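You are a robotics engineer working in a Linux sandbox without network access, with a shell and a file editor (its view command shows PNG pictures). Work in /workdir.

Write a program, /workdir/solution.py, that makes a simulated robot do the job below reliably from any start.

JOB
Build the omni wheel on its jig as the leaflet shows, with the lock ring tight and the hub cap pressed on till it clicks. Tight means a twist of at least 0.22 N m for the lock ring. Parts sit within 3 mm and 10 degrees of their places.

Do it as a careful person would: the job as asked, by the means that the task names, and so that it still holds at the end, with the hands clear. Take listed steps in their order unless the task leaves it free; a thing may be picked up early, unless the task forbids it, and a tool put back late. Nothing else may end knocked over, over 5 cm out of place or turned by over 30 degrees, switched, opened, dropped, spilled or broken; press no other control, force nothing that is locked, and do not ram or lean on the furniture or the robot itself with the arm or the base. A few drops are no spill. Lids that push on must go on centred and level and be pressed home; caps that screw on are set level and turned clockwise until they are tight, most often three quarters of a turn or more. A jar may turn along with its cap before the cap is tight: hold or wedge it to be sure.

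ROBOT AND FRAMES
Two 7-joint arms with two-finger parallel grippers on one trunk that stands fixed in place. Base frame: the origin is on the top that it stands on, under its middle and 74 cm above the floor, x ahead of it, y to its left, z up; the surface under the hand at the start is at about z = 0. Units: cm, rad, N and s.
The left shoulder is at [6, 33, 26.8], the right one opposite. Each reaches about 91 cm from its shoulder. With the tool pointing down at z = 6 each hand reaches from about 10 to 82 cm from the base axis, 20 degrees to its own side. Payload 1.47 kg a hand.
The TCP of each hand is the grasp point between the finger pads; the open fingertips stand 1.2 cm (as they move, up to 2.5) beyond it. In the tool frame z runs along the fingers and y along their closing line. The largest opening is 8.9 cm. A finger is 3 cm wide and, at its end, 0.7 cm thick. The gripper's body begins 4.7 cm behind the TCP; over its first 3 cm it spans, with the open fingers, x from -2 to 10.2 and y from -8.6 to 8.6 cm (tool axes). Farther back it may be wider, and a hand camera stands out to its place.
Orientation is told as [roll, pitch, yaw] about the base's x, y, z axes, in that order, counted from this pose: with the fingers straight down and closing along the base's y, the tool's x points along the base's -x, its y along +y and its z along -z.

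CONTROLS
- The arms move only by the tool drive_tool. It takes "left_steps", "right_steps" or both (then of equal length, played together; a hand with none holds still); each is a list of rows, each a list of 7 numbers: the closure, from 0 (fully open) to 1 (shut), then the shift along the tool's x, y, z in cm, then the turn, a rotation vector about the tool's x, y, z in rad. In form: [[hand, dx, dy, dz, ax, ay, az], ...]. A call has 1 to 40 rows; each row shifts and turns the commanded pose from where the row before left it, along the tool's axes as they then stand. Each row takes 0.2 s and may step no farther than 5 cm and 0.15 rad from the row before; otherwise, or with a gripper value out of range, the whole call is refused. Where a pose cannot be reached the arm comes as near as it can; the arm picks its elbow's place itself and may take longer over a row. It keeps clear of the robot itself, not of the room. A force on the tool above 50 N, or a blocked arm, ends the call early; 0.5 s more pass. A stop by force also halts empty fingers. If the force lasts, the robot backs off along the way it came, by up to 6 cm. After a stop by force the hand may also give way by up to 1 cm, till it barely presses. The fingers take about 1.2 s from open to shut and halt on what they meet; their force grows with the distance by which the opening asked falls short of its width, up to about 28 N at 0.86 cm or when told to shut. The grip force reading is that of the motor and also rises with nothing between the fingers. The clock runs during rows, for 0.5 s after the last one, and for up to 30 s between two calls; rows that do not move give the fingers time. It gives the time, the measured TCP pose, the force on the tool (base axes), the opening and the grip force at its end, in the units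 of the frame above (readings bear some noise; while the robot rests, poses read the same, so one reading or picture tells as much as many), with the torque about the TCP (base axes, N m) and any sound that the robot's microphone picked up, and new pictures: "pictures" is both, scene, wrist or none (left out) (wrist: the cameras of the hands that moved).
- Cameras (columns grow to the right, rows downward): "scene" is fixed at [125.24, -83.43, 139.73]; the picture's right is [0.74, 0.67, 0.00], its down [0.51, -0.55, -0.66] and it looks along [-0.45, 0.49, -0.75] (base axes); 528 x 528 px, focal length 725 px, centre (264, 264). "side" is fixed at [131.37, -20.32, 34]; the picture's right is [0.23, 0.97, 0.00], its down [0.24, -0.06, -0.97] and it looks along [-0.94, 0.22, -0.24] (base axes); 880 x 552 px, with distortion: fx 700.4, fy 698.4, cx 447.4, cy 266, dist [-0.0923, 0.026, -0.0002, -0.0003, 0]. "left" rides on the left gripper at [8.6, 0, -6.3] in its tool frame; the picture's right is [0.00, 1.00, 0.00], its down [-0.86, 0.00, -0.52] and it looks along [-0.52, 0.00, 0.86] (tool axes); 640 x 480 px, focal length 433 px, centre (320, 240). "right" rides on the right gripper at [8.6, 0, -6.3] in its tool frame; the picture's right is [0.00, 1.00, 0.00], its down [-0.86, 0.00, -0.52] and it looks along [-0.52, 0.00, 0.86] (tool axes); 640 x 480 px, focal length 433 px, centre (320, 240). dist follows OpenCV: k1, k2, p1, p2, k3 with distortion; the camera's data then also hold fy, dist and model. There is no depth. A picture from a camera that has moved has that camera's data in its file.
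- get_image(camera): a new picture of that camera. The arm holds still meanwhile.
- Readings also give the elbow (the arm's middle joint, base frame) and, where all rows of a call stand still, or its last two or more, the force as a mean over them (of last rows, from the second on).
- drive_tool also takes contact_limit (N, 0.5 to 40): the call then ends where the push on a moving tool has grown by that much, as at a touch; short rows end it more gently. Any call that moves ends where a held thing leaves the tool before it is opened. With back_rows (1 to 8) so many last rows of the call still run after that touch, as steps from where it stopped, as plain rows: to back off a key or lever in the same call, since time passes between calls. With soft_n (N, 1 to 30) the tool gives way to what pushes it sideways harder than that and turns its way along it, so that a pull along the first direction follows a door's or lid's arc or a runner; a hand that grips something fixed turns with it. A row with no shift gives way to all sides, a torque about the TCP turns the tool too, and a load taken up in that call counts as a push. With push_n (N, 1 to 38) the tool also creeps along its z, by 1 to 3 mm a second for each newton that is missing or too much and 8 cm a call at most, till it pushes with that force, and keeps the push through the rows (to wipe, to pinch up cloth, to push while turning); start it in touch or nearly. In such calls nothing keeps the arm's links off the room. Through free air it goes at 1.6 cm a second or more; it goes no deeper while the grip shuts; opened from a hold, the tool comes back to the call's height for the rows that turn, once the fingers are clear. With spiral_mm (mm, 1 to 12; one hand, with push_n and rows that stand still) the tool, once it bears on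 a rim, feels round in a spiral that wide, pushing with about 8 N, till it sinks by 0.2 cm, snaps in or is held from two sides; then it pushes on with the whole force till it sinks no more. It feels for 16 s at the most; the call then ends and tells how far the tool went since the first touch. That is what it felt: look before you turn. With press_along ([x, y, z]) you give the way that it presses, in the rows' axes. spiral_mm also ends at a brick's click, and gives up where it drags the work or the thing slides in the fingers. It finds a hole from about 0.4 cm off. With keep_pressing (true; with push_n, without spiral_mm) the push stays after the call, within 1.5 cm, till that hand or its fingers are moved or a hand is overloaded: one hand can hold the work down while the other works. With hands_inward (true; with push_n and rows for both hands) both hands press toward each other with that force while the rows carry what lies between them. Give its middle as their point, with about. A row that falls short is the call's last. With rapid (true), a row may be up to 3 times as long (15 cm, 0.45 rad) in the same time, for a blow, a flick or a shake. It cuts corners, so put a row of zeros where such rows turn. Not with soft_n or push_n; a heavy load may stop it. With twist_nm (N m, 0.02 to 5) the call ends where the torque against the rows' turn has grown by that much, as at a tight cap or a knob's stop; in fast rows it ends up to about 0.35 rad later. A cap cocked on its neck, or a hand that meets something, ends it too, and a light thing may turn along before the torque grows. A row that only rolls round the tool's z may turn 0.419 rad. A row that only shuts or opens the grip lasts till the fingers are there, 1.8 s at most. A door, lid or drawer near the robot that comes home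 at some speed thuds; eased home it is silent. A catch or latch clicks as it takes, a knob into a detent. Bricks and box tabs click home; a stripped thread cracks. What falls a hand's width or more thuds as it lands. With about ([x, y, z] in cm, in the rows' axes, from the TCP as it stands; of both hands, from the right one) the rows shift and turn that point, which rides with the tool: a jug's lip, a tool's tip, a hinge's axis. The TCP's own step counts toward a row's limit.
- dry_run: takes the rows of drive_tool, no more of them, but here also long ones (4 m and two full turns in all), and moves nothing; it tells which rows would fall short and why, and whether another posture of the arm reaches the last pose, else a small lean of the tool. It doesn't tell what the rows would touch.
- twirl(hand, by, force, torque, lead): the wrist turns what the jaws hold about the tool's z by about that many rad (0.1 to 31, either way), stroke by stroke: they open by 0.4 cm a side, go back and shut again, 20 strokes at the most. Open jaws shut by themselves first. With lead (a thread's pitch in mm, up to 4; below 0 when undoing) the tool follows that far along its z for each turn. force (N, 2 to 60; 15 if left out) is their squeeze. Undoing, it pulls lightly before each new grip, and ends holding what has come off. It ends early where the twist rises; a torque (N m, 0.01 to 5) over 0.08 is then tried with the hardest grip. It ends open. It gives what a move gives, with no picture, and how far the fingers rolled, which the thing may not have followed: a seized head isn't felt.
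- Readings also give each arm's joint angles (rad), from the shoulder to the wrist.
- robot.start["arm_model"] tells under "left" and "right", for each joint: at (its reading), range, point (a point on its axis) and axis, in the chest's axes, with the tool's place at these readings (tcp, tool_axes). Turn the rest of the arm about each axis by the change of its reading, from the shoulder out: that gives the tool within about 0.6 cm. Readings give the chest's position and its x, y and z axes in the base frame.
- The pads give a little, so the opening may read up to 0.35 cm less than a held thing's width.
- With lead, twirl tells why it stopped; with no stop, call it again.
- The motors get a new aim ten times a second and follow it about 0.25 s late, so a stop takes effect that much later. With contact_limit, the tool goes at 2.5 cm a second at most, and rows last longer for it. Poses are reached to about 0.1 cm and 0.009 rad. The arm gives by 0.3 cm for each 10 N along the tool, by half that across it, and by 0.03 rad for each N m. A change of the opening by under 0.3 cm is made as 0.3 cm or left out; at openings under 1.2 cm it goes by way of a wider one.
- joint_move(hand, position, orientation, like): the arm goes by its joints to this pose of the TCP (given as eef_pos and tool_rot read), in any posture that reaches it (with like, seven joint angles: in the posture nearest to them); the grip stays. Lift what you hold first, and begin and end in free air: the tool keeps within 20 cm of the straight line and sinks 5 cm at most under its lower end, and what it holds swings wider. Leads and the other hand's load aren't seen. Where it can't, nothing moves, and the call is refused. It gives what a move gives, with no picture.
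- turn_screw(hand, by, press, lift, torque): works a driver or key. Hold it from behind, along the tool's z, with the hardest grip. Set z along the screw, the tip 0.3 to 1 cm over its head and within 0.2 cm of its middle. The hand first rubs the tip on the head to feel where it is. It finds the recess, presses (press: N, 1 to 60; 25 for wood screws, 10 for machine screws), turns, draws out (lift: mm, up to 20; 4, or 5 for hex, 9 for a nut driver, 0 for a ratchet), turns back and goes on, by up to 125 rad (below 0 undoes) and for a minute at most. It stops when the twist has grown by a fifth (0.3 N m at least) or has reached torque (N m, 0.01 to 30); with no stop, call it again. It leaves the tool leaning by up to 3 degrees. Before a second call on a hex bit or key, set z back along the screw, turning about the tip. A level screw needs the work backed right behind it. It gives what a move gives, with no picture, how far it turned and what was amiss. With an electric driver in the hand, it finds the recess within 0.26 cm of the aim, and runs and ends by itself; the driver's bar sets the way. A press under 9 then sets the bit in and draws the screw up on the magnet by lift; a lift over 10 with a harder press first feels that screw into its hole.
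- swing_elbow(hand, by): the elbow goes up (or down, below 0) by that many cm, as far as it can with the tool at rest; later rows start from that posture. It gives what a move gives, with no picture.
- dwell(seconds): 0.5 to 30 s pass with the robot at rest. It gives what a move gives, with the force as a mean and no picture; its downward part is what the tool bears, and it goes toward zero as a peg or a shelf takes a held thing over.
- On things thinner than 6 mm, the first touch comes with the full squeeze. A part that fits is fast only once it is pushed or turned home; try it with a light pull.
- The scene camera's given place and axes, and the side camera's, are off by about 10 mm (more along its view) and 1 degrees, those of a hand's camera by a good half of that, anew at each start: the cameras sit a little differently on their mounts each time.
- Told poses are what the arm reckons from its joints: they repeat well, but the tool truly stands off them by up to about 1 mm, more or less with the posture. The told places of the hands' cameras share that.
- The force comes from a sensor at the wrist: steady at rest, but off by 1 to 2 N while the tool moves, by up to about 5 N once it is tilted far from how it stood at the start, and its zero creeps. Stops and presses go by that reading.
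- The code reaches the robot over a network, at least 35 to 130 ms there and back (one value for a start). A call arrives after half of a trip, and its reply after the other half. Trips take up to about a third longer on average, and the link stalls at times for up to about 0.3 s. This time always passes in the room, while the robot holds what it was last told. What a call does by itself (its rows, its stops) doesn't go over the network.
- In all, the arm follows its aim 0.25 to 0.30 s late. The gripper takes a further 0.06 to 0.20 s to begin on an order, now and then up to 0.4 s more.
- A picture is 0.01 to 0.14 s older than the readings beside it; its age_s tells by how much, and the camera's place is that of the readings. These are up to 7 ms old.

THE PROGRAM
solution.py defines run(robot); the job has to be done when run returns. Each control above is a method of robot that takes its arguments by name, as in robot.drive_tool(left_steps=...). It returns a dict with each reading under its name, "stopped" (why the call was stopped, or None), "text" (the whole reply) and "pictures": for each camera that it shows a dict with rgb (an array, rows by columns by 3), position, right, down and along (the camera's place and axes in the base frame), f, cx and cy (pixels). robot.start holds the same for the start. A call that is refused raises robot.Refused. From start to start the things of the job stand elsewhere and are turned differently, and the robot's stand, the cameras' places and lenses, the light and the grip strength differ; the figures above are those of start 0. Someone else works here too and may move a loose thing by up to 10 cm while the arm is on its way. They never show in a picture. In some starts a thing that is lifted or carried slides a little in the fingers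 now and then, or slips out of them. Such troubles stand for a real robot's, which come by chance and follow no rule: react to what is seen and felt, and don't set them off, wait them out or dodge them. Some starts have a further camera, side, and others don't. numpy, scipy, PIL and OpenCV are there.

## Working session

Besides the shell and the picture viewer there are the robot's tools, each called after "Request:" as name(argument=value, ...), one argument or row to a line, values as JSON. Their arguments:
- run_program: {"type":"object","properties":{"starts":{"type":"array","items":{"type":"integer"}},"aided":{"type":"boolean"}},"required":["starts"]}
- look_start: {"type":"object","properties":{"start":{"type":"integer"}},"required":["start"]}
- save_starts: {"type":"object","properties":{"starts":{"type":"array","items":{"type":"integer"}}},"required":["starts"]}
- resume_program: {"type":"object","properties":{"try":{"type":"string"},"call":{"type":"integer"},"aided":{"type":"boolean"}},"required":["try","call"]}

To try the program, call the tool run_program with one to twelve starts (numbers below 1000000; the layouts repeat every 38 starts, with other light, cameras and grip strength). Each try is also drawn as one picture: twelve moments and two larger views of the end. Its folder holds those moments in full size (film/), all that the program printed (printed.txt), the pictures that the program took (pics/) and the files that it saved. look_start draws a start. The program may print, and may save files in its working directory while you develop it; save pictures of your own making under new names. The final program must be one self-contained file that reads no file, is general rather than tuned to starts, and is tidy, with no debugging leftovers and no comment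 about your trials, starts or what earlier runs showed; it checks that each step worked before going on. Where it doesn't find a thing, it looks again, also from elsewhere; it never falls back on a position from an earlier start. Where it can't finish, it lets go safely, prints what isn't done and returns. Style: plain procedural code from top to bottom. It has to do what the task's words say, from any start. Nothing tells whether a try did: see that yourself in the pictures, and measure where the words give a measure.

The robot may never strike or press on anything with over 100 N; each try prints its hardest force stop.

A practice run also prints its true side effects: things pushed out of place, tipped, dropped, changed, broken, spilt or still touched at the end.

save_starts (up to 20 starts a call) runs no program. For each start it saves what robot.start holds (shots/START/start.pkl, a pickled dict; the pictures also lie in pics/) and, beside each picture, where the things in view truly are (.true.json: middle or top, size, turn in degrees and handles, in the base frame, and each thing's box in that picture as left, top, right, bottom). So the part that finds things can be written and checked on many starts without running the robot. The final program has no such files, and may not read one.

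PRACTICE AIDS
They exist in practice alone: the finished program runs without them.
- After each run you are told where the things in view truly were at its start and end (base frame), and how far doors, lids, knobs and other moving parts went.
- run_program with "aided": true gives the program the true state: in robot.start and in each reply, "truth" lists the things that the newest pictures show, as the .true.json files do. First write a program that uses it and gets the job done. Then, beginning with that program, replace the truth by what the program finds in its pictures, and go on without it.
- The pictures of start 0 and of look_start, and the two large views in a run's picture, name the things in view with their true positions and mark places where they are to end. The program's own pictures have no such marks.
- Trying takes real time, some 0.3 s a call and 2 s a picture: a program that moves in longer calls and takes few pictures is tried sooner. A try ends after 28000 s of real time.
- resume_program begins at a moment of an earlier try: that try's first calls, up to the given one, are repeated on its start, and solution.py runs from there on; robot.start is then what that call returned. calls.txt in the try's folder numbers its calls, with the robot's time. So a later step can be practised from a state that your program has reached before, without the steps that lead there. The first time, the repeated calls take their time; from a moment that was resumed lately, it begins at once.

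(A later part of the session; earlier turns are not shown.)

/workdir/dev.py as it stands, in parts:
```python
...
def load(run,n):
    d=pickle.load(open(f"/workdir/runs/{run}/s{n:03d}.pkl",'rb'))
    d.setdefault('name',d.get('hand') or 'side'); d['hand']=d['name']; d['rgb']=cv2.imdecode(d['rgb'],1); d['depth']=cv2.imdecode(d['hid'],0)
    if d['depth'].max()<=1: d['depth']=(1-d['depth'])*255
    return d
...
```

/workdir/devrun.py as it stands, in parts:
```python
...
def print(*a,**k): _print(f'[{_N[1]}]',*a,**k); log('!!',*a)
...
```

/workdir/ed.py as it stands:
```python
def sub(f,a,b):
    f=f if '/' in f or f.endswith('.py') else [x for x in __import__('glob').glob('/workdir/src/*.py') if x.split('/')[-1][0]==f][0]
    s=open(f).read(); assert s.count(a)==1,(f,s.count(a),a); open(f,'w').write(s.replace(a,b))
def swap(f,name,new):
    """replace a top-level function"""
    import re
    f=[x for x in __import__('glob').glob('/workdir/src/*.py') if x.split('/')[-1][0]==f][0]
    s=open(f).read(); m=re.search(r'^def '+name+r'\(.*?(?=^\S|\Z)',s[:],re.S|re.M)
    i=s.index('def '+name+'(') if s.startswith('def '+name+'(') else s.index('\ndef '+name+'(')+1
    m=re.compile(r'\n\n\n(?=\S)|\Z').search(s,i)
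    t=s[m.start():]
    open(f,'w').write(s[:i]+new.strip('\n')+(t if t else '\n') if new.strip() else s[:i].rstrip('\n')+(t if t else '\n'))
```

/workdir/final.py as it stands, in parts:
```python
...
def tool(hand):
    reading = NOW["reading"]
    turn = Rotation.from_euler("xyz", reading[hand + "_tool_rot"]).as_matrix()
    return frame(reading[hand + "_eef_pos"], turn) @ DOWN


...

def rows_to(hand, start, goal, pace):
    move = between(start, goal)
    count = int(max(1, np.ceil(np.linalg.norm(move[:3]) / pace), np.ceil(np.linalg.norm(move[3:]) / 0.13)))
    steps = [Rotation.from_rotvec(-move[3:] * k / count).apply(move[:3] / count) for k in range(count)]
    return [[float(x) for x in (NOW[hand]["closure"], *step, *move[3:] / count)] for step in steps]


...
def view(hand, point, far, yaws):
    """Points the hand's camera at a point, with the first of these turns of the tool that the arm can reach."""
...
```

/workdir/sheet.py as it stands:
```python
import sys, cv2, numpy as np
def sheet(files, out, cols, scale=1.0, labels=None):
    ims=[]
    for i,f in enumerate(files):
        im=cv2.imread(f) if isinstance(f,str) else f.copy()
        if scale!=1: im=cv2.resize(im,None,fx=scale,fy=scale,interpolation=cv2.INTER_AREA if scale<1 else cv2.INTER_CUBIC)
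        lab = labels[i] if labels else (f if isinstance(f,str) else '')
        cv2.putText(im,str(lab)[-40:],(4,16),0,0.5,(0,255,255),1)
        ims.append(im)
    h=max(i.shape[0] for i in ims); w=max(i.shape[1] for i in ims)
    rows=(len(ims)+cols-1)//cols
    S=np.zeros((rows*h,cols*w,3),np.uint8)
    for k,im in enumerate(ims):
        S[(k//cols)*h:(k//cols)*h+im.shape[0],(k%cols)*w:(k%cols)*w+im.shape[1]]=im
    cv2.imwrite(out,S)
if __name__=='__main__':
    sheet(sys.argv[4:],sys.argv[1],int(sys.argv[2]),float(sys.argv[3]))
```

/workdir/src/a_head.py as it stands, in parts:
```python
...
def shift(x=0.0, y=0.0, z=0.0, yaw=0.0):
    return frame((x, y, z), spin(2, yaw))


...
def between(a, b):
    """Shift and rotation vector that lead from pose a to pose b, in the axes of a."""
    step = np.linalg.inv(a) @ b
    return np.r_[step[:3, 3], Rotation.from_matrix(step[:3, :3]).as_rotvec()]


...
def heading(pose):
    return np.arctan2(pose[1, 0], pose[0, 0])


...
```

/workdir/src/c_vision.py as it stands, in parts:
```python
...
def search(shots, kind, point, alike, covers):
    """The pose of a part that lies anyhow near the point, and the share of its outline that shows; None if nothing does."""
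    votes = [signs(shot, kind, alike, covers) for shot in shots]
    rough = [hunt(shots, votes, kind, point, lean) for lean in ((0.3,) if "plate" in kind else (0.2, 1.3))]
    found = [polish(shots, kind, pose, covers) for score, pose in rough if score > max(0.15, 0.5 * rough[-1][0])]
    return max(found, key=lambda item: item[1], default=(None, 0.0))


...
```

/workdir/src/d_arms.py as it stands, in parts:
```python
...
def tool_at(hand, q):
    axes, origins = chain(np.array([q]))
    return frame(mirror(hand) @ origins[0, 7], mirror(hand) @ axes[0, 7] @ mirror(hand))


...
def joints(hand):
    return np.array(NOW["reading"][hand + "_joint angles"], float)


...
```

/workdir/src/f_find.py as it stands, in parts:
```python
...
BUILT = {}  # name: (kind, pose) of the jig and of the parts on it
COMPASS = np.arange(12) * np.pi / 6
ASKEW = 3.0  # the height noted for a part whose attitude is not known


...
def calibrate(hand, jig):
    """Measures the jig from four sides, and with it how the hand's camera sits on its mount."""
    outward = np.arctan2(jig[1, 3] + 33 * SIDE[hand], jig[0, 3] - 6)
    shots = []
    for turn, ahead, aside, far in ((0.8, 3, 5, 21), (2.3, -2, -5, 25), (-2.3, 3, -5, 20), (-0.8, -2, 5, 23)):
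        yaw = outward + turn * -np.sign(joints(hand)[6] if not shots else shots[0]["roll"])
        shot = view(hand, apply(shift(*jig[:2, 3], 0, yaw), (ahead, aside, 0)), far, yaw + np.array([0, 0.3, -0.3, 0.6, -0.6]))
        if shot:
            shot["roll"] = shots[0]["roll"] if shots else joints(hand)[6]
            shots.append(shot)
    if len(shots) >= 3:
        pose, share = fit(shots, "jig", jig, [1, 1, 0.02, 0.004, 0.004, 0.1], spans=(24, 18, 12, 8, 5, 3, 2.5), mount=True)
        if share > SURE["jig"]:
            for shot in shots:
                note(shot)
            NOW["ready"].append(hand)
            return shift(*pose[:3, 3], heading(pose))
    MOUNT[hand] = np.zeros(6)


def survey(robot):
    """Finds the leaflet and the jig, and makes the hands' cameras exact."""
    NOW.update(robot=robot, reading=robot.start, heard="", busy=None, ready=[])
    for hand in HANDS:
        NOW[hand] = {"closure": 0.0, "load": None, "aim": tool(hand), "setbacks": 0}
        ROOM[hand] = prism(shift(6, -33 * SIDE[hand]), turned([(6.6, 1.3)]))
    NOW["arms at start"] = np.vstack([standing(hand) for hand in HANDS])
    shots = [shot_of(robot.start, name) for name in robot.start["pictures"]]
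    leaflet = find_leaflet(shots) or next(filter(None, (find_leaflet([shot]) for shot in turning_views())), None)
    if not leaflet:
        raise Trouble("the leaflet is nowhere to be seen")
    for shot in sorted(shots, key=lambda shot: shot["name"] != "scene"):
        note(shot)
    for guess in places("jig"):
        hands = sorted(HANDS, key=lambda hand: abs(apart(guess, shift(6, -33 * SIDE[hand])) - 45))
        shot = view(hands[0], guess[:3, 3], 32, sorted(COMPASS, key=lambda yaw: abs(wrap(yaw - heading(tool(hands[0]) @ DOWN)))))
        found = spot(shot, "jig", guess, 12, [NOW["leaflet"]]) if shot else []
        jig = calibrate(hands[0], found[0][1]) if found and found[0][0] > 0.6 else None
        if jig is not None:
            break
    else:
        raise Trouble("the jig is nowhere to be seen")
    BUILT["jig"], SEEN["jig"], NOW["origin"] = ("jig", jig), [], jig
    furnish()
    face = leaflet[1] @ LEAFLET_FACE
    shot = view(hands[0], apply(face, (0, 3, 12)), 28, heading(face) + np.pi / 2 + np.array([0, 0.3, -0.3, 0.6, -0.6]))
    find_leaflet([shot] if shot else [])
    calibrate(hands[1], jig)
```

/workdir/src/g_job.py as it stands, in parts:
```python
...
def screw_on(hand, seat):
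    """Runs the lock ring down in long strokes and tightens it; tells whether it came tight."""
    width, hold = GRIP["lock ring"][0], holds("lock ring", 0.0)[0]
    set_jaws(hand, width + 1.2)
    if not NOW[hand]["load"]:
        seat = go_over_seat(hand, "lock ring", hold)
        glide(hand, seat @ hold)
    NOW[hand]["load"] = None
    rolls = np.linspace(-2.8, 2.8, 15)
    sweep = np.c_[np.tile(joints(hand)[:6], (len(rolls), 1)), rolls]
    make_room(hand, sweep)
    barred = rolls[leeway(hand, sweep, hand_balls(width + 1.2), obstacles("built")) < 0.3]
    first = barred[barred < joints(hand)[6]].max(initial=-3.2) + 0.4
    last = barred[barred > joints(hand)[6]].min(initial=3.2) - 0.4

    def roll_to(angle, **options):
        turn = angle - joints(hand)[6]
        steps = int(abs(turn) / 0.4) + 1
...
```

```bash
cd /workdir; grep -A75 "doesn't take it" runs/026_start0/log.txt | grep -v 'fit \|hunt\|polish' | cut -c1-250 | head -36; grep fence runs/026_start0/log.txt; python3 - <<'E'
exec(open('/workdir/dev.py').read())
J=pickle.load(open('runs/026_start0/jm.pkl','rb'))
for j in J[-8:]: print(j['n'],j['hand'],j['q0'],j['q1'])
E
```

```text
[842 t=1394 r=1872] !! lock ring: the thread doesn't take it this way up
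[848 t=1403 r=1884]     drive_tool {'contact_limit': 3} (34.86 5.91 2.62 y180.0 t0.2) F [-0.7, 0.8, 2.3] T [-0.1, -0.07, -0.01] stopped in row 10 (left hand): touch
[850 t=1406 r=1886] let_go (34.88 5.92 1.15 y-179.9 t0.3) up -1.00 tool (34.85 6.02 11.59 y179.9 t0.1)
[870 t=1440 r=1921] examine lock ring mid [34.93  5.98  0.61] tilt 179 truth []
[870 t=1440 r=1921] plan_grip lock ring (34.92 5.98 1.17 y-79.9 t1.4) left lean 2.62 direct True q [ 0.8   0.46  0.01  2.04 -0.13  1.14 -0.15]
[883 t=1475 r=1963]     drive_tool {'contact_limit': 3} (34.14 1.40 2.43 y59.8 t60.2) F [-0.7, 0.6, 2.4] T [-0.26, 0.1, -0.1] stopped in row 10 (left hand): touch
[885 t=1478 r=1965] let_go (35.02 2.93 2.31 y-30.0 t89.7) up 0.00 tool (34.13 1.46 11.42 y59.8 t60.1)
[907 t=1512 r=1997] examine lock ring mid [35.38  3.44  2.27] tilt 89 truth [([35.3, 3.4, 2.3], 90)]
[907 t=1512 r=1997] plan_grip lock ring (35.10 2.95 2.26 y149.2 t89.5) left lean 1.56 direct True q [ 0.79  0.18 -0.    2.44  0.    0.51  1.83]
[918 t=1543 r=2023]     drive_tool {'contact_limit': 3} (34.47 4.76 2.52 y90.1 t60.2) F [-0.8, 0.8, 2.4] T [-0.28, -0.04, -0.1] stopped in row 10 (left hand): touch
[920 t=1546 r=2025] let_go (34.50 5.94 1.16 y135.6 t29.0) up 0.87 tool (34.38 4.73 11.59 y90.1 t60.0)
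[942 t=1580 r=2060] examine lock ring mid [34.47  5.94  0.62] tilt 2 truth [([34.4, 5.9, 0.6], 0)]
[942 t=1580 r=2061] plan_grip lock ring (34.48 5.93 0.00 y111.3 t0.0) left lean -0.00 direct True q [ 0.76  0.16  0.    2.53 -0.    0.44 -0.44]
[946 t=1592 r=2070] plan_grip lock ring (34.50 5.87 0.00 y0.0 t0.0) left lean -0.00 direct True q [ 0.76  0.17 -0.    2.53  0.    0.44 -2.38]
[960 t=1610 r=2087] check_load [ 0.   -0.04  0.    0.    0.   -0.  ] w 4.44
[963 t=1614 r=2090] check_load [ 0.   -0.01  0.02  0.    0.   -0.  ] w 4.44
[965 t=1617 r=2097]     drive_tool {'contact_limit': 4} (50.05 6.55 9.48 y-164.3 t0.0) F [-1.5, 1.0, 2.1] T [-0.16, -0.08, 0.0] stopped in row 10 (left hand): touch
[965 t=1617 r=2097] bring (50.07 6.58 6.90 y15.8 t0.0) part (49.98 6.56 6.95 y15.8 t0.0) q [ 0.59  0.32 -0.05  2.04  0.02  0.78 -2.34]
[971 t=1625 r=2121]     drive_tool {'twist_nm': 0.2} (49.93 6.32 8.82 y116.4 t1.1) F [-0.8, 0.5, 1.7] T [-0.29, -0.08, 0.0] hardest press of base, trunk or arm so far: 35 N | stopped in row 6 (left hand): the arm was blocked
[972 t=1627 r=2125]     drive_tool {} (49.86 6.24 8.82 y116.6 t1.0) F [-0.7, 1.3, 1.7] T [-0.2, -0.09, 0.0] hardest press of base, trunk or arm so far: 35 N | the left forearm leant on something, up to 28 N
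[973 t=1628 r=2128]     drive_tool {} (49.94 4.99 9.00 y116.0 t1.4) F [1.0, 3.1, 1.6] T [-0.18, -0.09, -0.02] hardest press of base, trunk or arm so far: 35 N | stopped in row 1 (left hand): the arm was blocked
[974 t=1630 r=2130]     drive_tool {} (50.07 5.94 8.84 y115.6 t0.8) F [-0.8, 1.2, 1.5] T [-0.2, -0.1, -0.01] hardest press of base, trunk or arm so far: 35 N | stopped in row 1 (left hand): the arm was blocked (forearm on something outside)
[974 t=1630 r=2130] !! lock ring: stopped in row 1 (left hand): the arm was blocked (forearm on something outside); the commanded pose is now the measured one
[975 t=1631 r=2131]     drive_tool {} (50.07 5.92 8.84 y115.6 t0.8) F [-0.8, 1.2, 1.7] T [-0.2, -0.1, -0.01] hardest press of base, trunk or arm so far: 35 N
[976 t=1632 r=2132]     drive_tool {} (49.87 5.45 13.09 y115.0 t1.4) F [-0.8, 1.1, 1.7] T [-0.19, -0.1, -0.01] hardest press of base, trunk or arm so far: 47 N | stopped in row 2 (left hand): the arm was blocked (forearm on something outside)
[977 t=1634 r=2133]     drive_tool {} (49.73 5.39 13.10 y114.8 t1.4) F [-0.7, 1.2, 1.5] T [-0.2, -0.08, -0.01] hardest press of base, trunk or arm so far: 47 N | the left forearm leant on something, up to 19 N
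[978 t=1636 r=2135]     joint_move {} (53.82 4.84 14.43 y137.7 t12.8) F [-1.1, 1.3, 1.3] T [-0.26, -0.13, -0.06] hardest press of base, trunk or arm so far: 47 N | the left forearm leant on something, up to 19 N
[979 t=1637 r=2137]     joint_move {} (50.05 6.58 14.74 y-179.1 t0.1) F [-0.6, 1.3, 1.6] T [-0.2, -0.07, -0.01] hardest press of base, trunk or arm so far: 47 N
[980 t=1638 r=2138]     drive_tool {} (50.09 6.61 9.53 y-179.2 t0.2) F [-0.8, 1.2, 1.7] T [-0.19, -0.1, 0.0] hardest press of base, trunk or arm so far: 47 N
[981 t=1639 r=2138]     drive_tool {} (50.08 6.61 9.56 y-179.2 t0.2) F [-1.0, 1.1, 1.7] T [-0.19, -0.13, 0.0] hardest press of base, trunk or arm so far: 47 N
[982 t=1640 r=2139]     drive_tool {} (50.07 6.60 9.55 y-166.2 t0.2) F [-1.0, 1.4, 1.6] T [-0.23, -0.12, 0.0] hardest press of base, trunk or arm so far: 47 N
[983 t=1641 r=2140]     drive_tool {} (50.09 6.57 8.82 y-166.4 t0.2) F [-0.8, 1.2, 1.8] T [-0.2, -0.11, -0.01] hardest press of base, trunk or arm so far: 47 N
[984 t=1643 r=2145]     drive_tool {} (50.09 6.56 8.83 y-166.4 t0.1) F [-0.8, 0.9, 2.2] T [-0.18, -0.11, 0.0] hardest press of base, trunk or arm so far: 47 N
[985 t=1645 r=2159]     drive_tool {'twist_nm': 0.2} (49.90 6.37 8.83 y117.2 t0.9) F [-0.2, 0.7, 1.7] T [-0.28, -0.08, 0.0] hardest press of base, trunk or arm so far: 47 N | stopped in row 4 (left hand): the arm was blocked
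[986 t=1646 r=2164]     drive_tool {} (49.83 6.28 8.91 y116.9 t0.9) F [-0.7, 1.3, 1.6] T [-0.22, -0.09, -0.01] hardest press of base, trunk or arm so far: 47 N | the left forearm leant on something, up to 31 N
[987 t=1647 r=2165]     drive_tool {} (49.86 6.33 9.04 y116.6 t1.2) F [-0.7, 1.2, 1.5] T [-0.2, -0.08, -0.01] hardest press of base, trunk or arm so far: 47 N | stopped in row 1 (left hand): the arm was blocked
[0 t=0 r=41] fence (59.80 34.50 0.00 y1.1 t0.0) 4.0
[18 t=46 r=126] fence (59.80 33.90 0.00 y1.1 t0.0) 1.5
940 left [ 0.606 -0.058  0.089  2.347  0.009  0.852  0.717] [ 0.579 -0.27   0.143  2.562  0.051  0.848  2.715]
944 left [ 0.572 -0.272  0.15   2.562  0.056  0.846  2.712] [ 0.76  -0.078 -0.     2.483 -0.     0.736 -0.439]
948 left [ 0.81  -0.079 -0.051  2.484 -0.003  0.738 -0.433] [ 0.761 -0.076  0.     2.481  0.     0.737 -2.381]
958 left [ 0.733 -0.084  0.028  2.487  0.003  0.738 -2.386] [ 0.539  0.238 -0.     1.988  0.     0.916 -2.335]
978 left [-0.588  0.923  1.454  1.934 -1.005  1.267 -3.06 ] [-0.038  0.544  0.793  1.717 -0.639  1.195 -2.903]
979 left [-0.035  0.545  0.787  1.714 -0.632  1.196 -2.908] [ 0.54   0.234  0.     1.992 -0.     0.915 -2.587]
992 left [-0.557  0.866  1.4    1.923 -0.953  1.222 -3.06 ] [-0.212  0.524  0.877  1.609 -0.616  1.008 -2.902]
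993 left [-0.208  0.522  0.869  1.609 -0.607  1.005 -2.904] [ 0.54   0.234  0.     1.992 -0.     0.915 -2.587]
```

View /workdir/runs/026_start0/film.png

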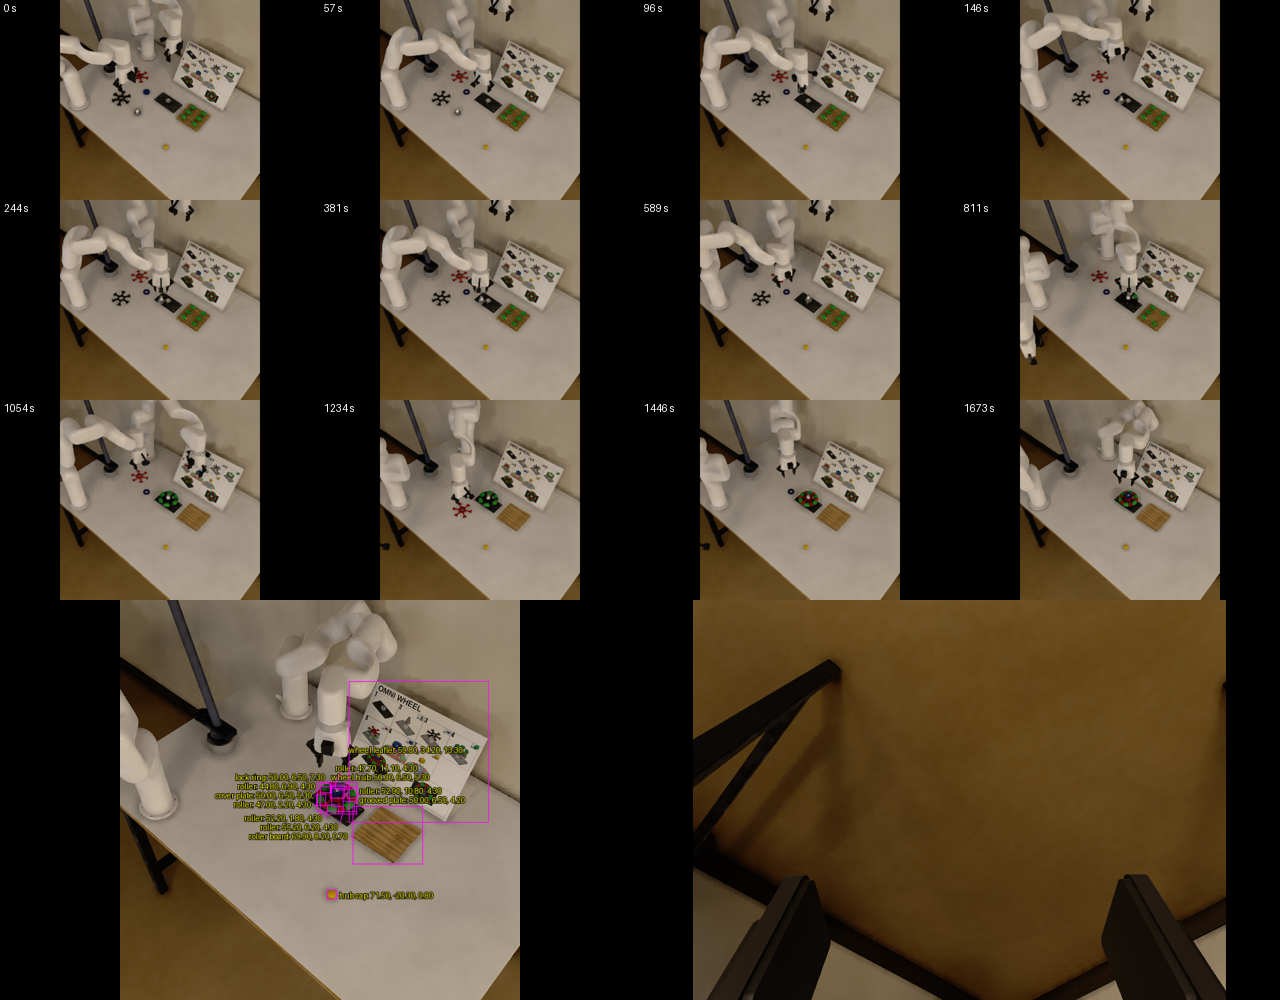

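```bash
cd /workdir; python3 - <<'E'
exec(open('/workdir/dev.py').read())
q=np.array([0.54,0.234,0,1.992,0,0.915,-1.0])
for h in HANDS: print(h,between(tool_at(h,q),tool_at(h,q+[0,0,0,0,0,0,.1])))
E
grep -h 'plan_grip lock ring' runs/0{18,19,20}*/log.txt | grep -o ' left \| right ' | sort | uniq -c;  grep -l 'plan_grip lock ring.* left ' runs/0{18,19,20}*/log.txt; grep -n 'joints(hand)\[6\]' src/*.py | cut -c1-190
```

```text
left [ 0.   0.   0.   0.   0.  -0.1]
right [ 0.  -0.   0.  -0.   0.   0.1]
     38  left 
     35  right 
runs/018_start0/log.txt
runs/018_start1/log.txt
runs/018_start2/log.txt
runs/018_start7/log.txt
runs/019_start12/log.txt
runs/019_start13/log.txt
runs/019_start14/log.txt
runs/019_start18/log.txt
runs/019_start19/log.txt
runs/019_start9/log.txt
runs/020_start26/log.txt
runs/020_start30/log.txt
runs/020_start31/log.txt
src/e_moves.py:91:    return np.array([(q1, q2, 0, q4, 0, np.pi - q2 - q4, 1.6 * np.sign(joints(hand)[6])) for q1 in np.arange(-2.4, 2.41, 0.2)
src/f_find.py:81:            for angle in np.sign(joints(hand)[6]) * np.array([2.5, 1.5, 0.5, -0.5, -1.5, -2.5]):
src/f_find.py:82:                glide(hand, tool(hand) @ shift(yaw=angle - joints(hand)[6]))
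src/f_find.py:119:        yaw, roll = heading(tool(hand) @ DOWN), joints(hand)[6]
src/f_find.py:211:        yaw = outward + turn * -np.sign(joints(hand)[6] if not shots else shots[0]["roll"])
src/f_find.py:214:            shot["roll"] = shots[0]["roll"] if shots else joints(hand)[6]
src/g_job.py:386:    first = barred[barred < joints(hand)[6]].max(initial=-3.2) + 0.4
src/g_job.py:387:    last = barred[barred > joints(hand)[6]].min(initial=3.2) - 0.4
src/g_job.py:390:        turn = angle - joints(hand)[6]
```

```bash
cd /workdir; grep -A14 'bring.*6.90' runs/020_start26/log.txt | cut -c1-220 | head -14;  grep -A6 'bring.*6.90' runs/020_start30/log.txt | cut -c1-220; grep -n 'joints(hand)\[6\]' /tmp/src_before_recovery/*.py | cut -c1-200; grep -h 'bring.* 6.90' runs/0{18,19,20,25,26}*/log.txt | awk '{print $12}' | sort -n | tr '\n' ' '
```

```text
[436 t=738 r=1265] bring (21.42 -20.09 6.90 y30.3 t0.0) part (21.50 -20.10 6.87 y30.5 t0.2) q [ 1.27  0.43  0.01  1.87  0.    0.84 -0.8 ]
[481 t=817 r=1462]     twirl {} (21.56 -19.99 8.58 y-47.2 t0.2) F [-0.2, -0.4, 0.2] T [0.03, -0.06, -0.01] fingers rolled: 6.301 | strokes: 3
[485 t=841 r=1516]     twirl {} (21.56 -19.98 8.53 y152.2 t0.2) F [-0.5, -0.3, 0.0] T [0.03, -0.12, -0.01] fingers rolled: 6.301 | strokes: 3
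[490 t=884 r=1618]     twirl {} (21.52 -19.96 8.61 y-112.4 t0.5) F [-0.2, -0.3, -0.1] T [0.01, -0.08, -0.01] fingers rolled: 6.301 | strokes: 4
[494 t=918 r=1706]     twirl {} (21.51 -19.93 8.71 y-125.7 t0.7) F [-0.3, -0.2, 0.1] T [0.01, -0.09, 0.0] fingers rolled: 6.301 | strokes: 4
[498 t=951 r=1778]     twirl {} (21.52 -19.96 8.52 y-157.6 t0.3) F [-0.3, -0.5, -0.3] T [0.05, -0.08, 0.0] fingers rolled: 6.301 | strokes: 4
[502 t=980 r=1823]     twirl {} (21.49 -19.99 8.76 y-127.9 t0.1) F [-0.3, -0.3, 0.2] T [0.03, -0.09, 0.0] fingers rolled: 2.059 | strokes: 3 | stopped: the twist at the wrist rose to the torque asked for
[515 t=998 r=1834]   fit judge lock ring [89, 90, 91] (21.53 -20.03 5.98 y90.3 t0.4) 0.84   err 0.03 -0.03 -0.02 
[515 t=998 r=1834] judge lock ring True [ 0.05 -0.11 -0.02 -0.    0.01 -0.  ]
[515 t=998 r=1834] mount =========== lock ring done
[515 t=998 r=1834] plan_grip hub cap (26.27 -7.80 0.00 y0.0 t0.0) left tilt 0.0 direct True q [1.11 0.31 0.   2.3  0.   0.53 2.68]
[519 t=1002 r=1837]   fit locate hub cap [92] (25.66 -7.64 0.00 y0.0 t0.0) 0.86   err -0.04 0.06 0.00 
[519 t=1002 r=1837] plan_grip hub cap (25.66 -7.64 0.00 y0.0 t0.0) left tilt 0.0 direct True q [ 1.12  0.3  -0.    2.32  0.    0.53  2.69]
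[524 t=1007 r=1840]   fit take hub cap [92, 93] (25.66 -7.67 -0.06 y0.0 t0.0) 0.90   err -0.04 0.03 -0.06 
[388 t=572 r=710] bring (41.63 -5.04 6.90 y14.3 t0.0) part (41.56 -5.07 6.86 y14.5 t0.1) q [ 0.79  0.34  0.02  2.01 -0.01  0.79  0.55]
[435 t=654 r=890]     twirl {} (41.56 -4.99 8.48 y-10.6 t0.4) F [0.4, -0.5, 0.4] T [0.09, 0.06, 0.0] fingers rolled: 6.301 | strokes: 3
[439 t=677 r=971]     twirl {} (41.43 -4.97 8.64 y-173.2 t0.1) F [0.0, -1.0, 0.3] T [0.16, 0.0, 0.0] fingers rolled: 6.301 | strokes: 3
[444 t=720 r=1076]     twirl {} (41.54 -4.89 8.51 y-88.9 t0.3) F [0.3, -0.7, 0.4] T [0.11, 0.04, 0.0] fingers rolled: 6.301 | strokes: 4
[448 t=753 r=1170]     twirl {} (41.50 -4.95 8.66 y-100.8 t0.7) F [0.6, -1.1, 0.6] T [0.19, 0.09, 0.0] fingers rolled: 6.301 | strokes: 4
[452 t=786 r=1275]     twirl {} (41.51 -4.94 8.57 y-134.6 t0.7) F [0.1, -1.3, 0.5] T [0.21, 0.0, 0.0] fingers rolled: 6.301 | strokes: 4
[456 t=818 r=1362]     twirl {} (41.56 -4.99 8.64 y154.4 t0.2) F [0.0, -1.4, 0.3] T [0.23, 0.0, 0.0] fingers rolled: 3.351 | strokes: 3 | stopped: the twist at the wrist rose to the torque asked for
/tmp/src_before_recovery/f_find.py:80:            for angle in np.sign(joints(hand)[6]) * np.array([2.5, 1.5, 0.5, -0.5, -1.5, -2.5]):
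/tmp/src_before_recovery/f_find.py:81:                glide(hand, tool(hand) @ shift(yaw=angle - joints(hand)[6]))
/tmp/src_before_recovery/f_find.py:118:        yaw, roll = heading(tool(hand) @ DOWN), joints(hand)[6]
/tmp/src_before_recovery/f_find.py:156:        yaw = outward + turn * -np.sign(joints(hand)[6] if not shots else shots[0]["roll"])
/tmp/src_before_recovery/f_find.py:159:            shot["roll"] = shots[0]["roll"] if shots else joints(hand)[6]
/tmp/src_before_recovery/g_job.py:279:    yaw, roll = heading(tool(hand) @ DOWN), joints(hand)[6]
/tmp/src_before_recovery/g_job.py:308:    first = barred[barred < joints(hand)[6]].max(initial=-3.2) + 0.4
/tmp/src_before_recovery/g_job.py:309:    last = barred[barred > joints(hand)[6]].min(initial=3.2) - 0.4
/tmp/src_before_recovery/g_job.py:312:        turn = angle - joints(hand)[6]
-25.12 -25.07 -24.99 -24.93 -20.20 -20.10 -20.09 -20.00 -14.98 -14.92 -9.54 -6.65 -6.65 -6.64 -6.47 -6.41 -5.15 -5.07 -5.02 -4.98 -2.59 -2.48 -2.45 -2.42 0.97 4.46 4.53 4.56 6.50 6.56 15.11 
```

```bash
cd /workdir; cat > /tmp/e7.py <<'E'
from ed import *
sub('e','''def rows_to(''','''def roll(hand):
    """How far the tool is turned about its z from the middle of the last joint's range."""
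    return SIDE[hand] * joints(hand)[6]


def rows_to(''')
sub('f','np.sign(joints(hand)[6]) * np.array([2.5','np.copysign(1, roll(hand)) * np.array([2.5')
sub('f','shift(yaw=angle - joints(hand)[6])','shift(yaw=angle - roll(hand))')
sub('f','''        yaw, roll = heading(tool(hand) @ DOWN), joints(hand)[6]
        shots = [view(hand, point, far, yaw + roll - turn + np.array([0, 0.3, -0.3, 0.6, -0.6]))
                 for turn in np.copysign(1, roll) * (np.array([2.0, 0.0, -2.0]) + DICE.uniform(-0.3, 0.3))]
''','''        turns = np.copysign(1, roll(hand)) * np.array([2.0, 0.0, -2.0]) + DICE.uniform(-0.3, 0.3)
        shots = [view(hand, point, far, yaw + ABOUT) for yaw in heading(tool(hand) @ DOWN) + roll(hand) - turns]
''')
sub('f','''    shots = []
    for turn, ahead, aside, far in''','''    shots, sense = [], -np.copysign(1, roll(hand))
    for turn, ahead, aside, far in''')
sub('f','''        yaw = outward + turn * -np.sign(joints(hand)[6] if not shots else shots[0]["roll"])
''','''        yaw = outward + sense * turn
''')
sub('f','''            shot["roll"] = shots[0]["roll"] if shots else joints(hand)[6]
''','')
sub('f','far, yaw + np.array([0, 0.3, -0.3, 0.6, -0.6]))','far, yaw + ABOUT)')
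sub('f','np.pi / 2 + np.array([0, 0.3, -0.3, 0.6, -0.6]))','np.pi / 2 + ABOUT)')
sub('f','COMPASS = np.arange(12) * np.pi / 6\n','COMPASS = np.arange(12) * np.pi / 6\nABOUT = np.array([0, 0.3, -0.3, 0.6, -0.6])\n')
sub('g','(len(rolls), 1)), rolls]','(len(rolls), 1)), SIDE[hand] * rolls]')
sub('g','barred < joints(hand)[6]','barred < roll(hand)')
sub('g','barred > joints(hand)[6]','barred > roll(hand)')
sub('g','turn = angle - joints(hand)[6]','turn = angle - roll(hand)')
E
PYTHONPATH=. python3 /tmp/e7.py
python3 - <<'E'
import glob,re,numpy as np,collections
D=collections.defaultdict(list)
for f in sorted(glob.glob('/workdir/runs/019*/log.txt')+glob.glob('/workdir/runs/02[056]*/log.txt')):
    L=open(f).read().split('\n'); last=None
    for i,l in enumerate(L):
        m=re.search(r'fit seen_in_hand (.*) \[(\d+)\] \(\S+ \S+ (\S+) .*?\) (\S+)(   err (\S+) (\S+) (\S+))?',l)
        if m and 'seen_in_hand' in L[i+1]:
            m2=re.search(r'fit seen_in_hand (.*) \[(\d+)\] \(\S+ \S+ (\S+) .*?\) (\S+)(   err (\S+) (\S+) (\S+))?',L[i+1])
            b=m if float(m[4])>=float(m2[4]) else m2
            if 'fit take' in L[i-1]: last=float(b[4]); continue
            D[m[1]].append((float(b[4]),last,f.split('/')[-2],int(m[2]),b[5],L[i+2].split('] ',1)[1][:70]))
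for k,v in D.items():
    s=np.array([x[0] for x in v]); print(k,len(v),np.percentile(s,[2,10,50,90]))
    for x in sorted(v,key=lambda x:x[0])[:7]: print('   ',x)
E
```

```text
hub 112 [0.3566 0.83   0.9    0.94  ]
    (0.32, 0.85, '026_start7', 15, '   err 0.24 0.37 2.45', 'check_load [ 0.02  0.27  1.04 -0.21 -0.02 -0.01] w 2.81')
    (0.32, 0.85, '026_start7', 16, '   err 0.72 0.98 4.61', 'check_load [ 0.08  1.19  2.81 -0.39 -0.01 -0.02] w 2.81')
    (0.35, 0.85, '026_start7', 14, '   err 0.40 0.45 0.77', 'check_load [ 0.08  0.33 -0.11  0.11 -0.04 -0.01] w 2.81')
    (0.38, 0.86, '025_start7', 15, '   err 0.07 0.22 0.14', 'check_load [ 0.03 -0.   -0.4   0.07 -0.   -0.  ] w 2.81')
    (0.7, 0.88, '026_start15', 28, '   err 0.00 -0.08 0.12', 'check_load [ 0.02 -0.03 -0.22 -0.   -0.    0.  ] w 2.79')
    (0.76, 0.84, '026_start11', 48, '   err -0.08 -0.07 -0.00', 'check_load [ 0.01  0.01 -0.04 -0.    0.    0.  ] w 2.81')
    (0.77, 0.79, '019_start19', 23, '   err 0.05 0.05 0.02', 'check_load [ 0.01  0.    0.01  0.   -0.    0.  ] w 2.81')
grooved plate 109 [0.68 0.74 0.82 0.87]
    (0.66, 0.82, '019_start19', 30, '   err 0.03 0.13 0.05', 'check_load [-0.03  0.05  0.11 -0.    0.    0.  ] w 6.76')
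    (0.66, 0.82, '019_start19', 31, '   err 0.03 0.17 0.08', 'check_load [-0.02  0.03  0.09 -0.    0.    0.  ] w 6.76')
    (0.68, 0.88, '019_start9', 29, '   err -0.03 -0.04 -0.02', 'check_load [ 0.   -0.01 -0.05  0.   -0.    0.  ] w 6.8')
    (0.68, 0.81, '020_start22', 29, '   err 0.03 -0.05 -0.02', 'check_load [ 0.01  0.02 -0.04  0.   -0.   -0.  ] w 6.79')
    (0.72, 0.88, '019_start9', 28, '   err -0.11 0.00 -0.05', 'check_load [ 0.   -0.   -0.03  0.   -0.    0.  ] w 6.8')
    (0.72, 0.79, '020_start23', 30, '   err 0.05 0.07 -0.03', 'check_load [-0.01 -0.02  0.06 -0.   -0.   -0.  ] w 6.84')
    (0.72, 0.87, '020_start25', 22, '   err 0.00 -0.08 -0.02', 'check_load [ 0.01  0.   -0.07  0.    0.    0.  ] w 6.81')
roller 641 [0.   0.78 0.91 0.97]
    (0.0, 0.95, '019_start10', 44, '   err 0.11 0.06 -0.07', '!! roller: it has shifted in the fingers')
    (0.0, 0.95, '019_start10', 68, '   err 0.06 0.06 0.01', '!! roller: it has shifted in the fingers')
    (0.0, 0.89, '019_start10', 76, '   err 0.10 -0.15 0.01', '!! roller: it has shifted in the fingers')
    (0.0, 0.96, '019_start10', 84, '   err 0.03 -0.01 0.02', '!! roller: it has shifted in the fingers')
    (0.0, 0.93, '019_start10', 92, '   err 0.03 0.00 0.20', '!! roller: it has shifted in the fingers')
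    (0.0, 0.94, '019_start10', 100, '   err 0.02 -0.02 0.01', '!! roller: it has shifted in the fingers')
    (0.0, 0.95, '019_start10', 108, '   err 0.14 0.02 -0.00', '!! roller: it has shifted in the fingers')
cover plate 91 [0.648 0.69  0.79  0.88 ]
    (0.63, 0.81, '019_start19', 86, '   err 0.04 0.17 0.11', 'check_load [-0.06  0.03  0.02  0.    0.    0.  ] w 4.29')
    (0.64, 0.81, '019_start19', 87, '   err -0.01 0.16 0.08', 'check_load [-0.05  0.03  0.05  0.    0.    0.  ] w 4.29')
    (0.65, 0.91, '019_start14', 80, '   err 0.03 0.06 0.07', 'check_load [-0.    0.01 -0.05 -0.   -0.    0.  ] w 4.28')
    (0.66, 0.87, '020_start30', 78, '   err -0.01 -0.06 0.08', 'check_load [ 0.    0.01 -0.01 -0.    0.    0.  ] w 4.28')
    (0.66, 0.87, '026_start0', 161, '   err 0.10 0.10 -0.03', 'check_load [ 0.    0.01 -0.04 -0.   -0.   -0.  ] w 4.28')
    (0.67, 0.86, '019_start12', 80, '   err -0.10 -0.01 0.06', 'check_load [ 0.   -0.   -0.01  0.   -0.    0.  ] w 4.28')
    (0.67, 0.86, '019_start12', 81, '   err -0.07 -0.01 0.07', 'check_load [ 0.02 -0.01 -0.    0.   -0.    0.  ] w 4.28')
lock ring 95 [0.65 0.68 0.74 0.81]
    (0.62, 0.71, '020_start23', 101, '   err 0.04 -0.03 0.04', 'check_load [0. 0. 0. 0. 0. 0.] w 4.56')
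    (0.65, 0.76, '019_start13', 86, '   err -0.03 0.00 0.02', 'check_load [-0.    0.   -0.06  0.   -0.    0.  ] w 4.56')
    (0.65, 0.68, '019_start16', 97, '   err -0.19 0.17 0.05', 'check_load [-0.01 -0.   -0.04  0.    0.    0.  ] w 4.55')
    (0.66, 0.7, '019_start8', 91, '   err -0.09 -0.18 0.06', 'check_load [-0.01 -0.01  0.02 -0.   -0.    0.  ] w 4.56')
    (0.67, 0.68, '019_start16', 95, '   err -0.13 0.16 0.08', '  fit seen_in_hand lock ring [96] (49.99 -6.53 12.11 y14.8 t0.1) 0.69 ')
    (0.67, 0.78, '019_start18', 88, '   err 0.10 0.02 -0.02', 'check_load [ 0.05  0.03 -0.02  0.    0.   -0.  ] w 4.49')
    (0.67, 0.78, '026_start37', 141, '   err -0.08 -0.18 0.01', 'check_load [-0.01  0.01 -0.08 -0.    0.   -0.  ] w 4.56')
hub cap 75 [0.6832 0.874  0.97   1.    ]
    (0.63, 0.73, '026_start3', 175, '   err 0.15 -0.09 0.02', 'check_load [-0.04 -0.02 -0.06 -0.    0.    0.  ] w 2.8')
    (0.64, 0.73, '026_start3', 176, '   err 0.09 -0.09 0.06', 'check_load [-0.04 -0.02 -0.05 -0.07 -0.04 -0.  ] w 2.8')
    (0.73, 0.73, '026_start3', 174, '   err 0.13 0.02 0.01', '  fit seen_in_hand hub cap [175] (50.34 -7.04 12.31 y13.6 t4.8) 0.24  ')
    (0.83, 0.71, '019_start17', 117, '   err -0.11 0.01 -0.03', '  fit seen_in_hand hub cap [118] (39.99 -9.58 12.08 y-0.5 t4.2) 0.84  ')
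    (0.84, 0.71, '019_start17', 118, '   err -0.11 0.02 -0.02', 'check_load [-0.03 -0.02 -0.01 -0.06 -0.03 -0.  ] w 2.75')
    (0.85, 0.95, '019_start13', 95, '   err -0.12 -0.20 0.15', 'check_load [-0.01  0.01 -0.03 -0.   -0.    0.  ] w 2.76')
    (0.87, 0.99, '025_start7', 133, '   err 0.14 -0.43 0.27', 'check_load [-0.02 -0.   -0.05  0.    0.   -0.  ] w 2.81')
```

```bash
cd /workdir; ls; wc -l src/*.py; cat build.py; cat ed.py
```

```text
build.py
c0.npy
c1.npy
cal0.py
dev.py
devrun.py
dimfit.py
ed.py
fake.py
fallback_024.py
final.py
jigs.pkl
kin.py
lint.py
ov.py
pics
runs
sheet.py
shots
snap
solution.py
src
start0
t1.py
t10.py
t11.py
t12.py
t13.py
t14.py
t15.py
t16.py
t17.py
t18.py
t19.py
t2.py
t3.py
t4.py
t5.py
t6.py
t7.py
t8.py
t9.py
x_drop.py
x_slip.py
xlib.py
   82 src/a_head.py
   92 src/b_shapes.py
  369 src/c_vision.py
  228 src/d_arms.py
  177 src/e_moves.py
  252 src/f_find.py
  541 src/g_job.py
 1741 total
import glob,sys,re
s='\n\n\n'.join(open(f).read().strip('\n') for f in sorted(glob.glob('/workdir/src/*.py')))+'\n'
open('/workdir/final.py','w').write(s)
if 'final' in sys.argv: open('/workdir/solution.py','w').write(s)
else:
    import shutil,time
    d='/workdir/snap/%d'%time.time(); shutil.copytree('/workdir/src',d); shutil.copy('/workdir/devrun.py',d+'/devrun.txt')
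    extra=open(sys.argv[1]).read() if len(sys.argv)>1 else ''
    open('/workdir/solution.py','w').write(f"SRC={d!r}\nexec(open(SRC+'/devrun.txt').read())\n"+extra)
print(len(s.splitlines()),'lines')
def sub(f,a,b):
    f=f if '/' in f or f.endswith('.py') else [x for x in __import__('glob').glob('/workdir/src/*.py') if x.split('/')[-1][0]==f][0]
    s=open(f).read(); assert s.count(a)==1,(f,s.count(a),a); open(f,'w').write(s.replace(a,b))
def swap(f,name,new):
    """replace a top-level function"""
    import re
    f=[x for x in __import__('glob').glob('/workdir/src/*.py') if x.split('/')[-1][0]==f][0]
    s=open(f).read(); m=re.search(r'^def '+name+r'\(.*?(?=^\S|\Z)',s[:],re.S|re.M)
    i=s.index('def '+name+'(') if s.startswith('def '+name+'(') else s.index('\ndef '+name+'(')+1
    m=re.compile(r'\n\n\n(?=\S)|\Z').search(s,i)
    t=s[m.start():]
    open(f,'w').write(s[:i]+new.strip('\n')+(t if t else '\n') if new.strip() else s[:i].rstrip('\n')+(t if t else '\n'))
```

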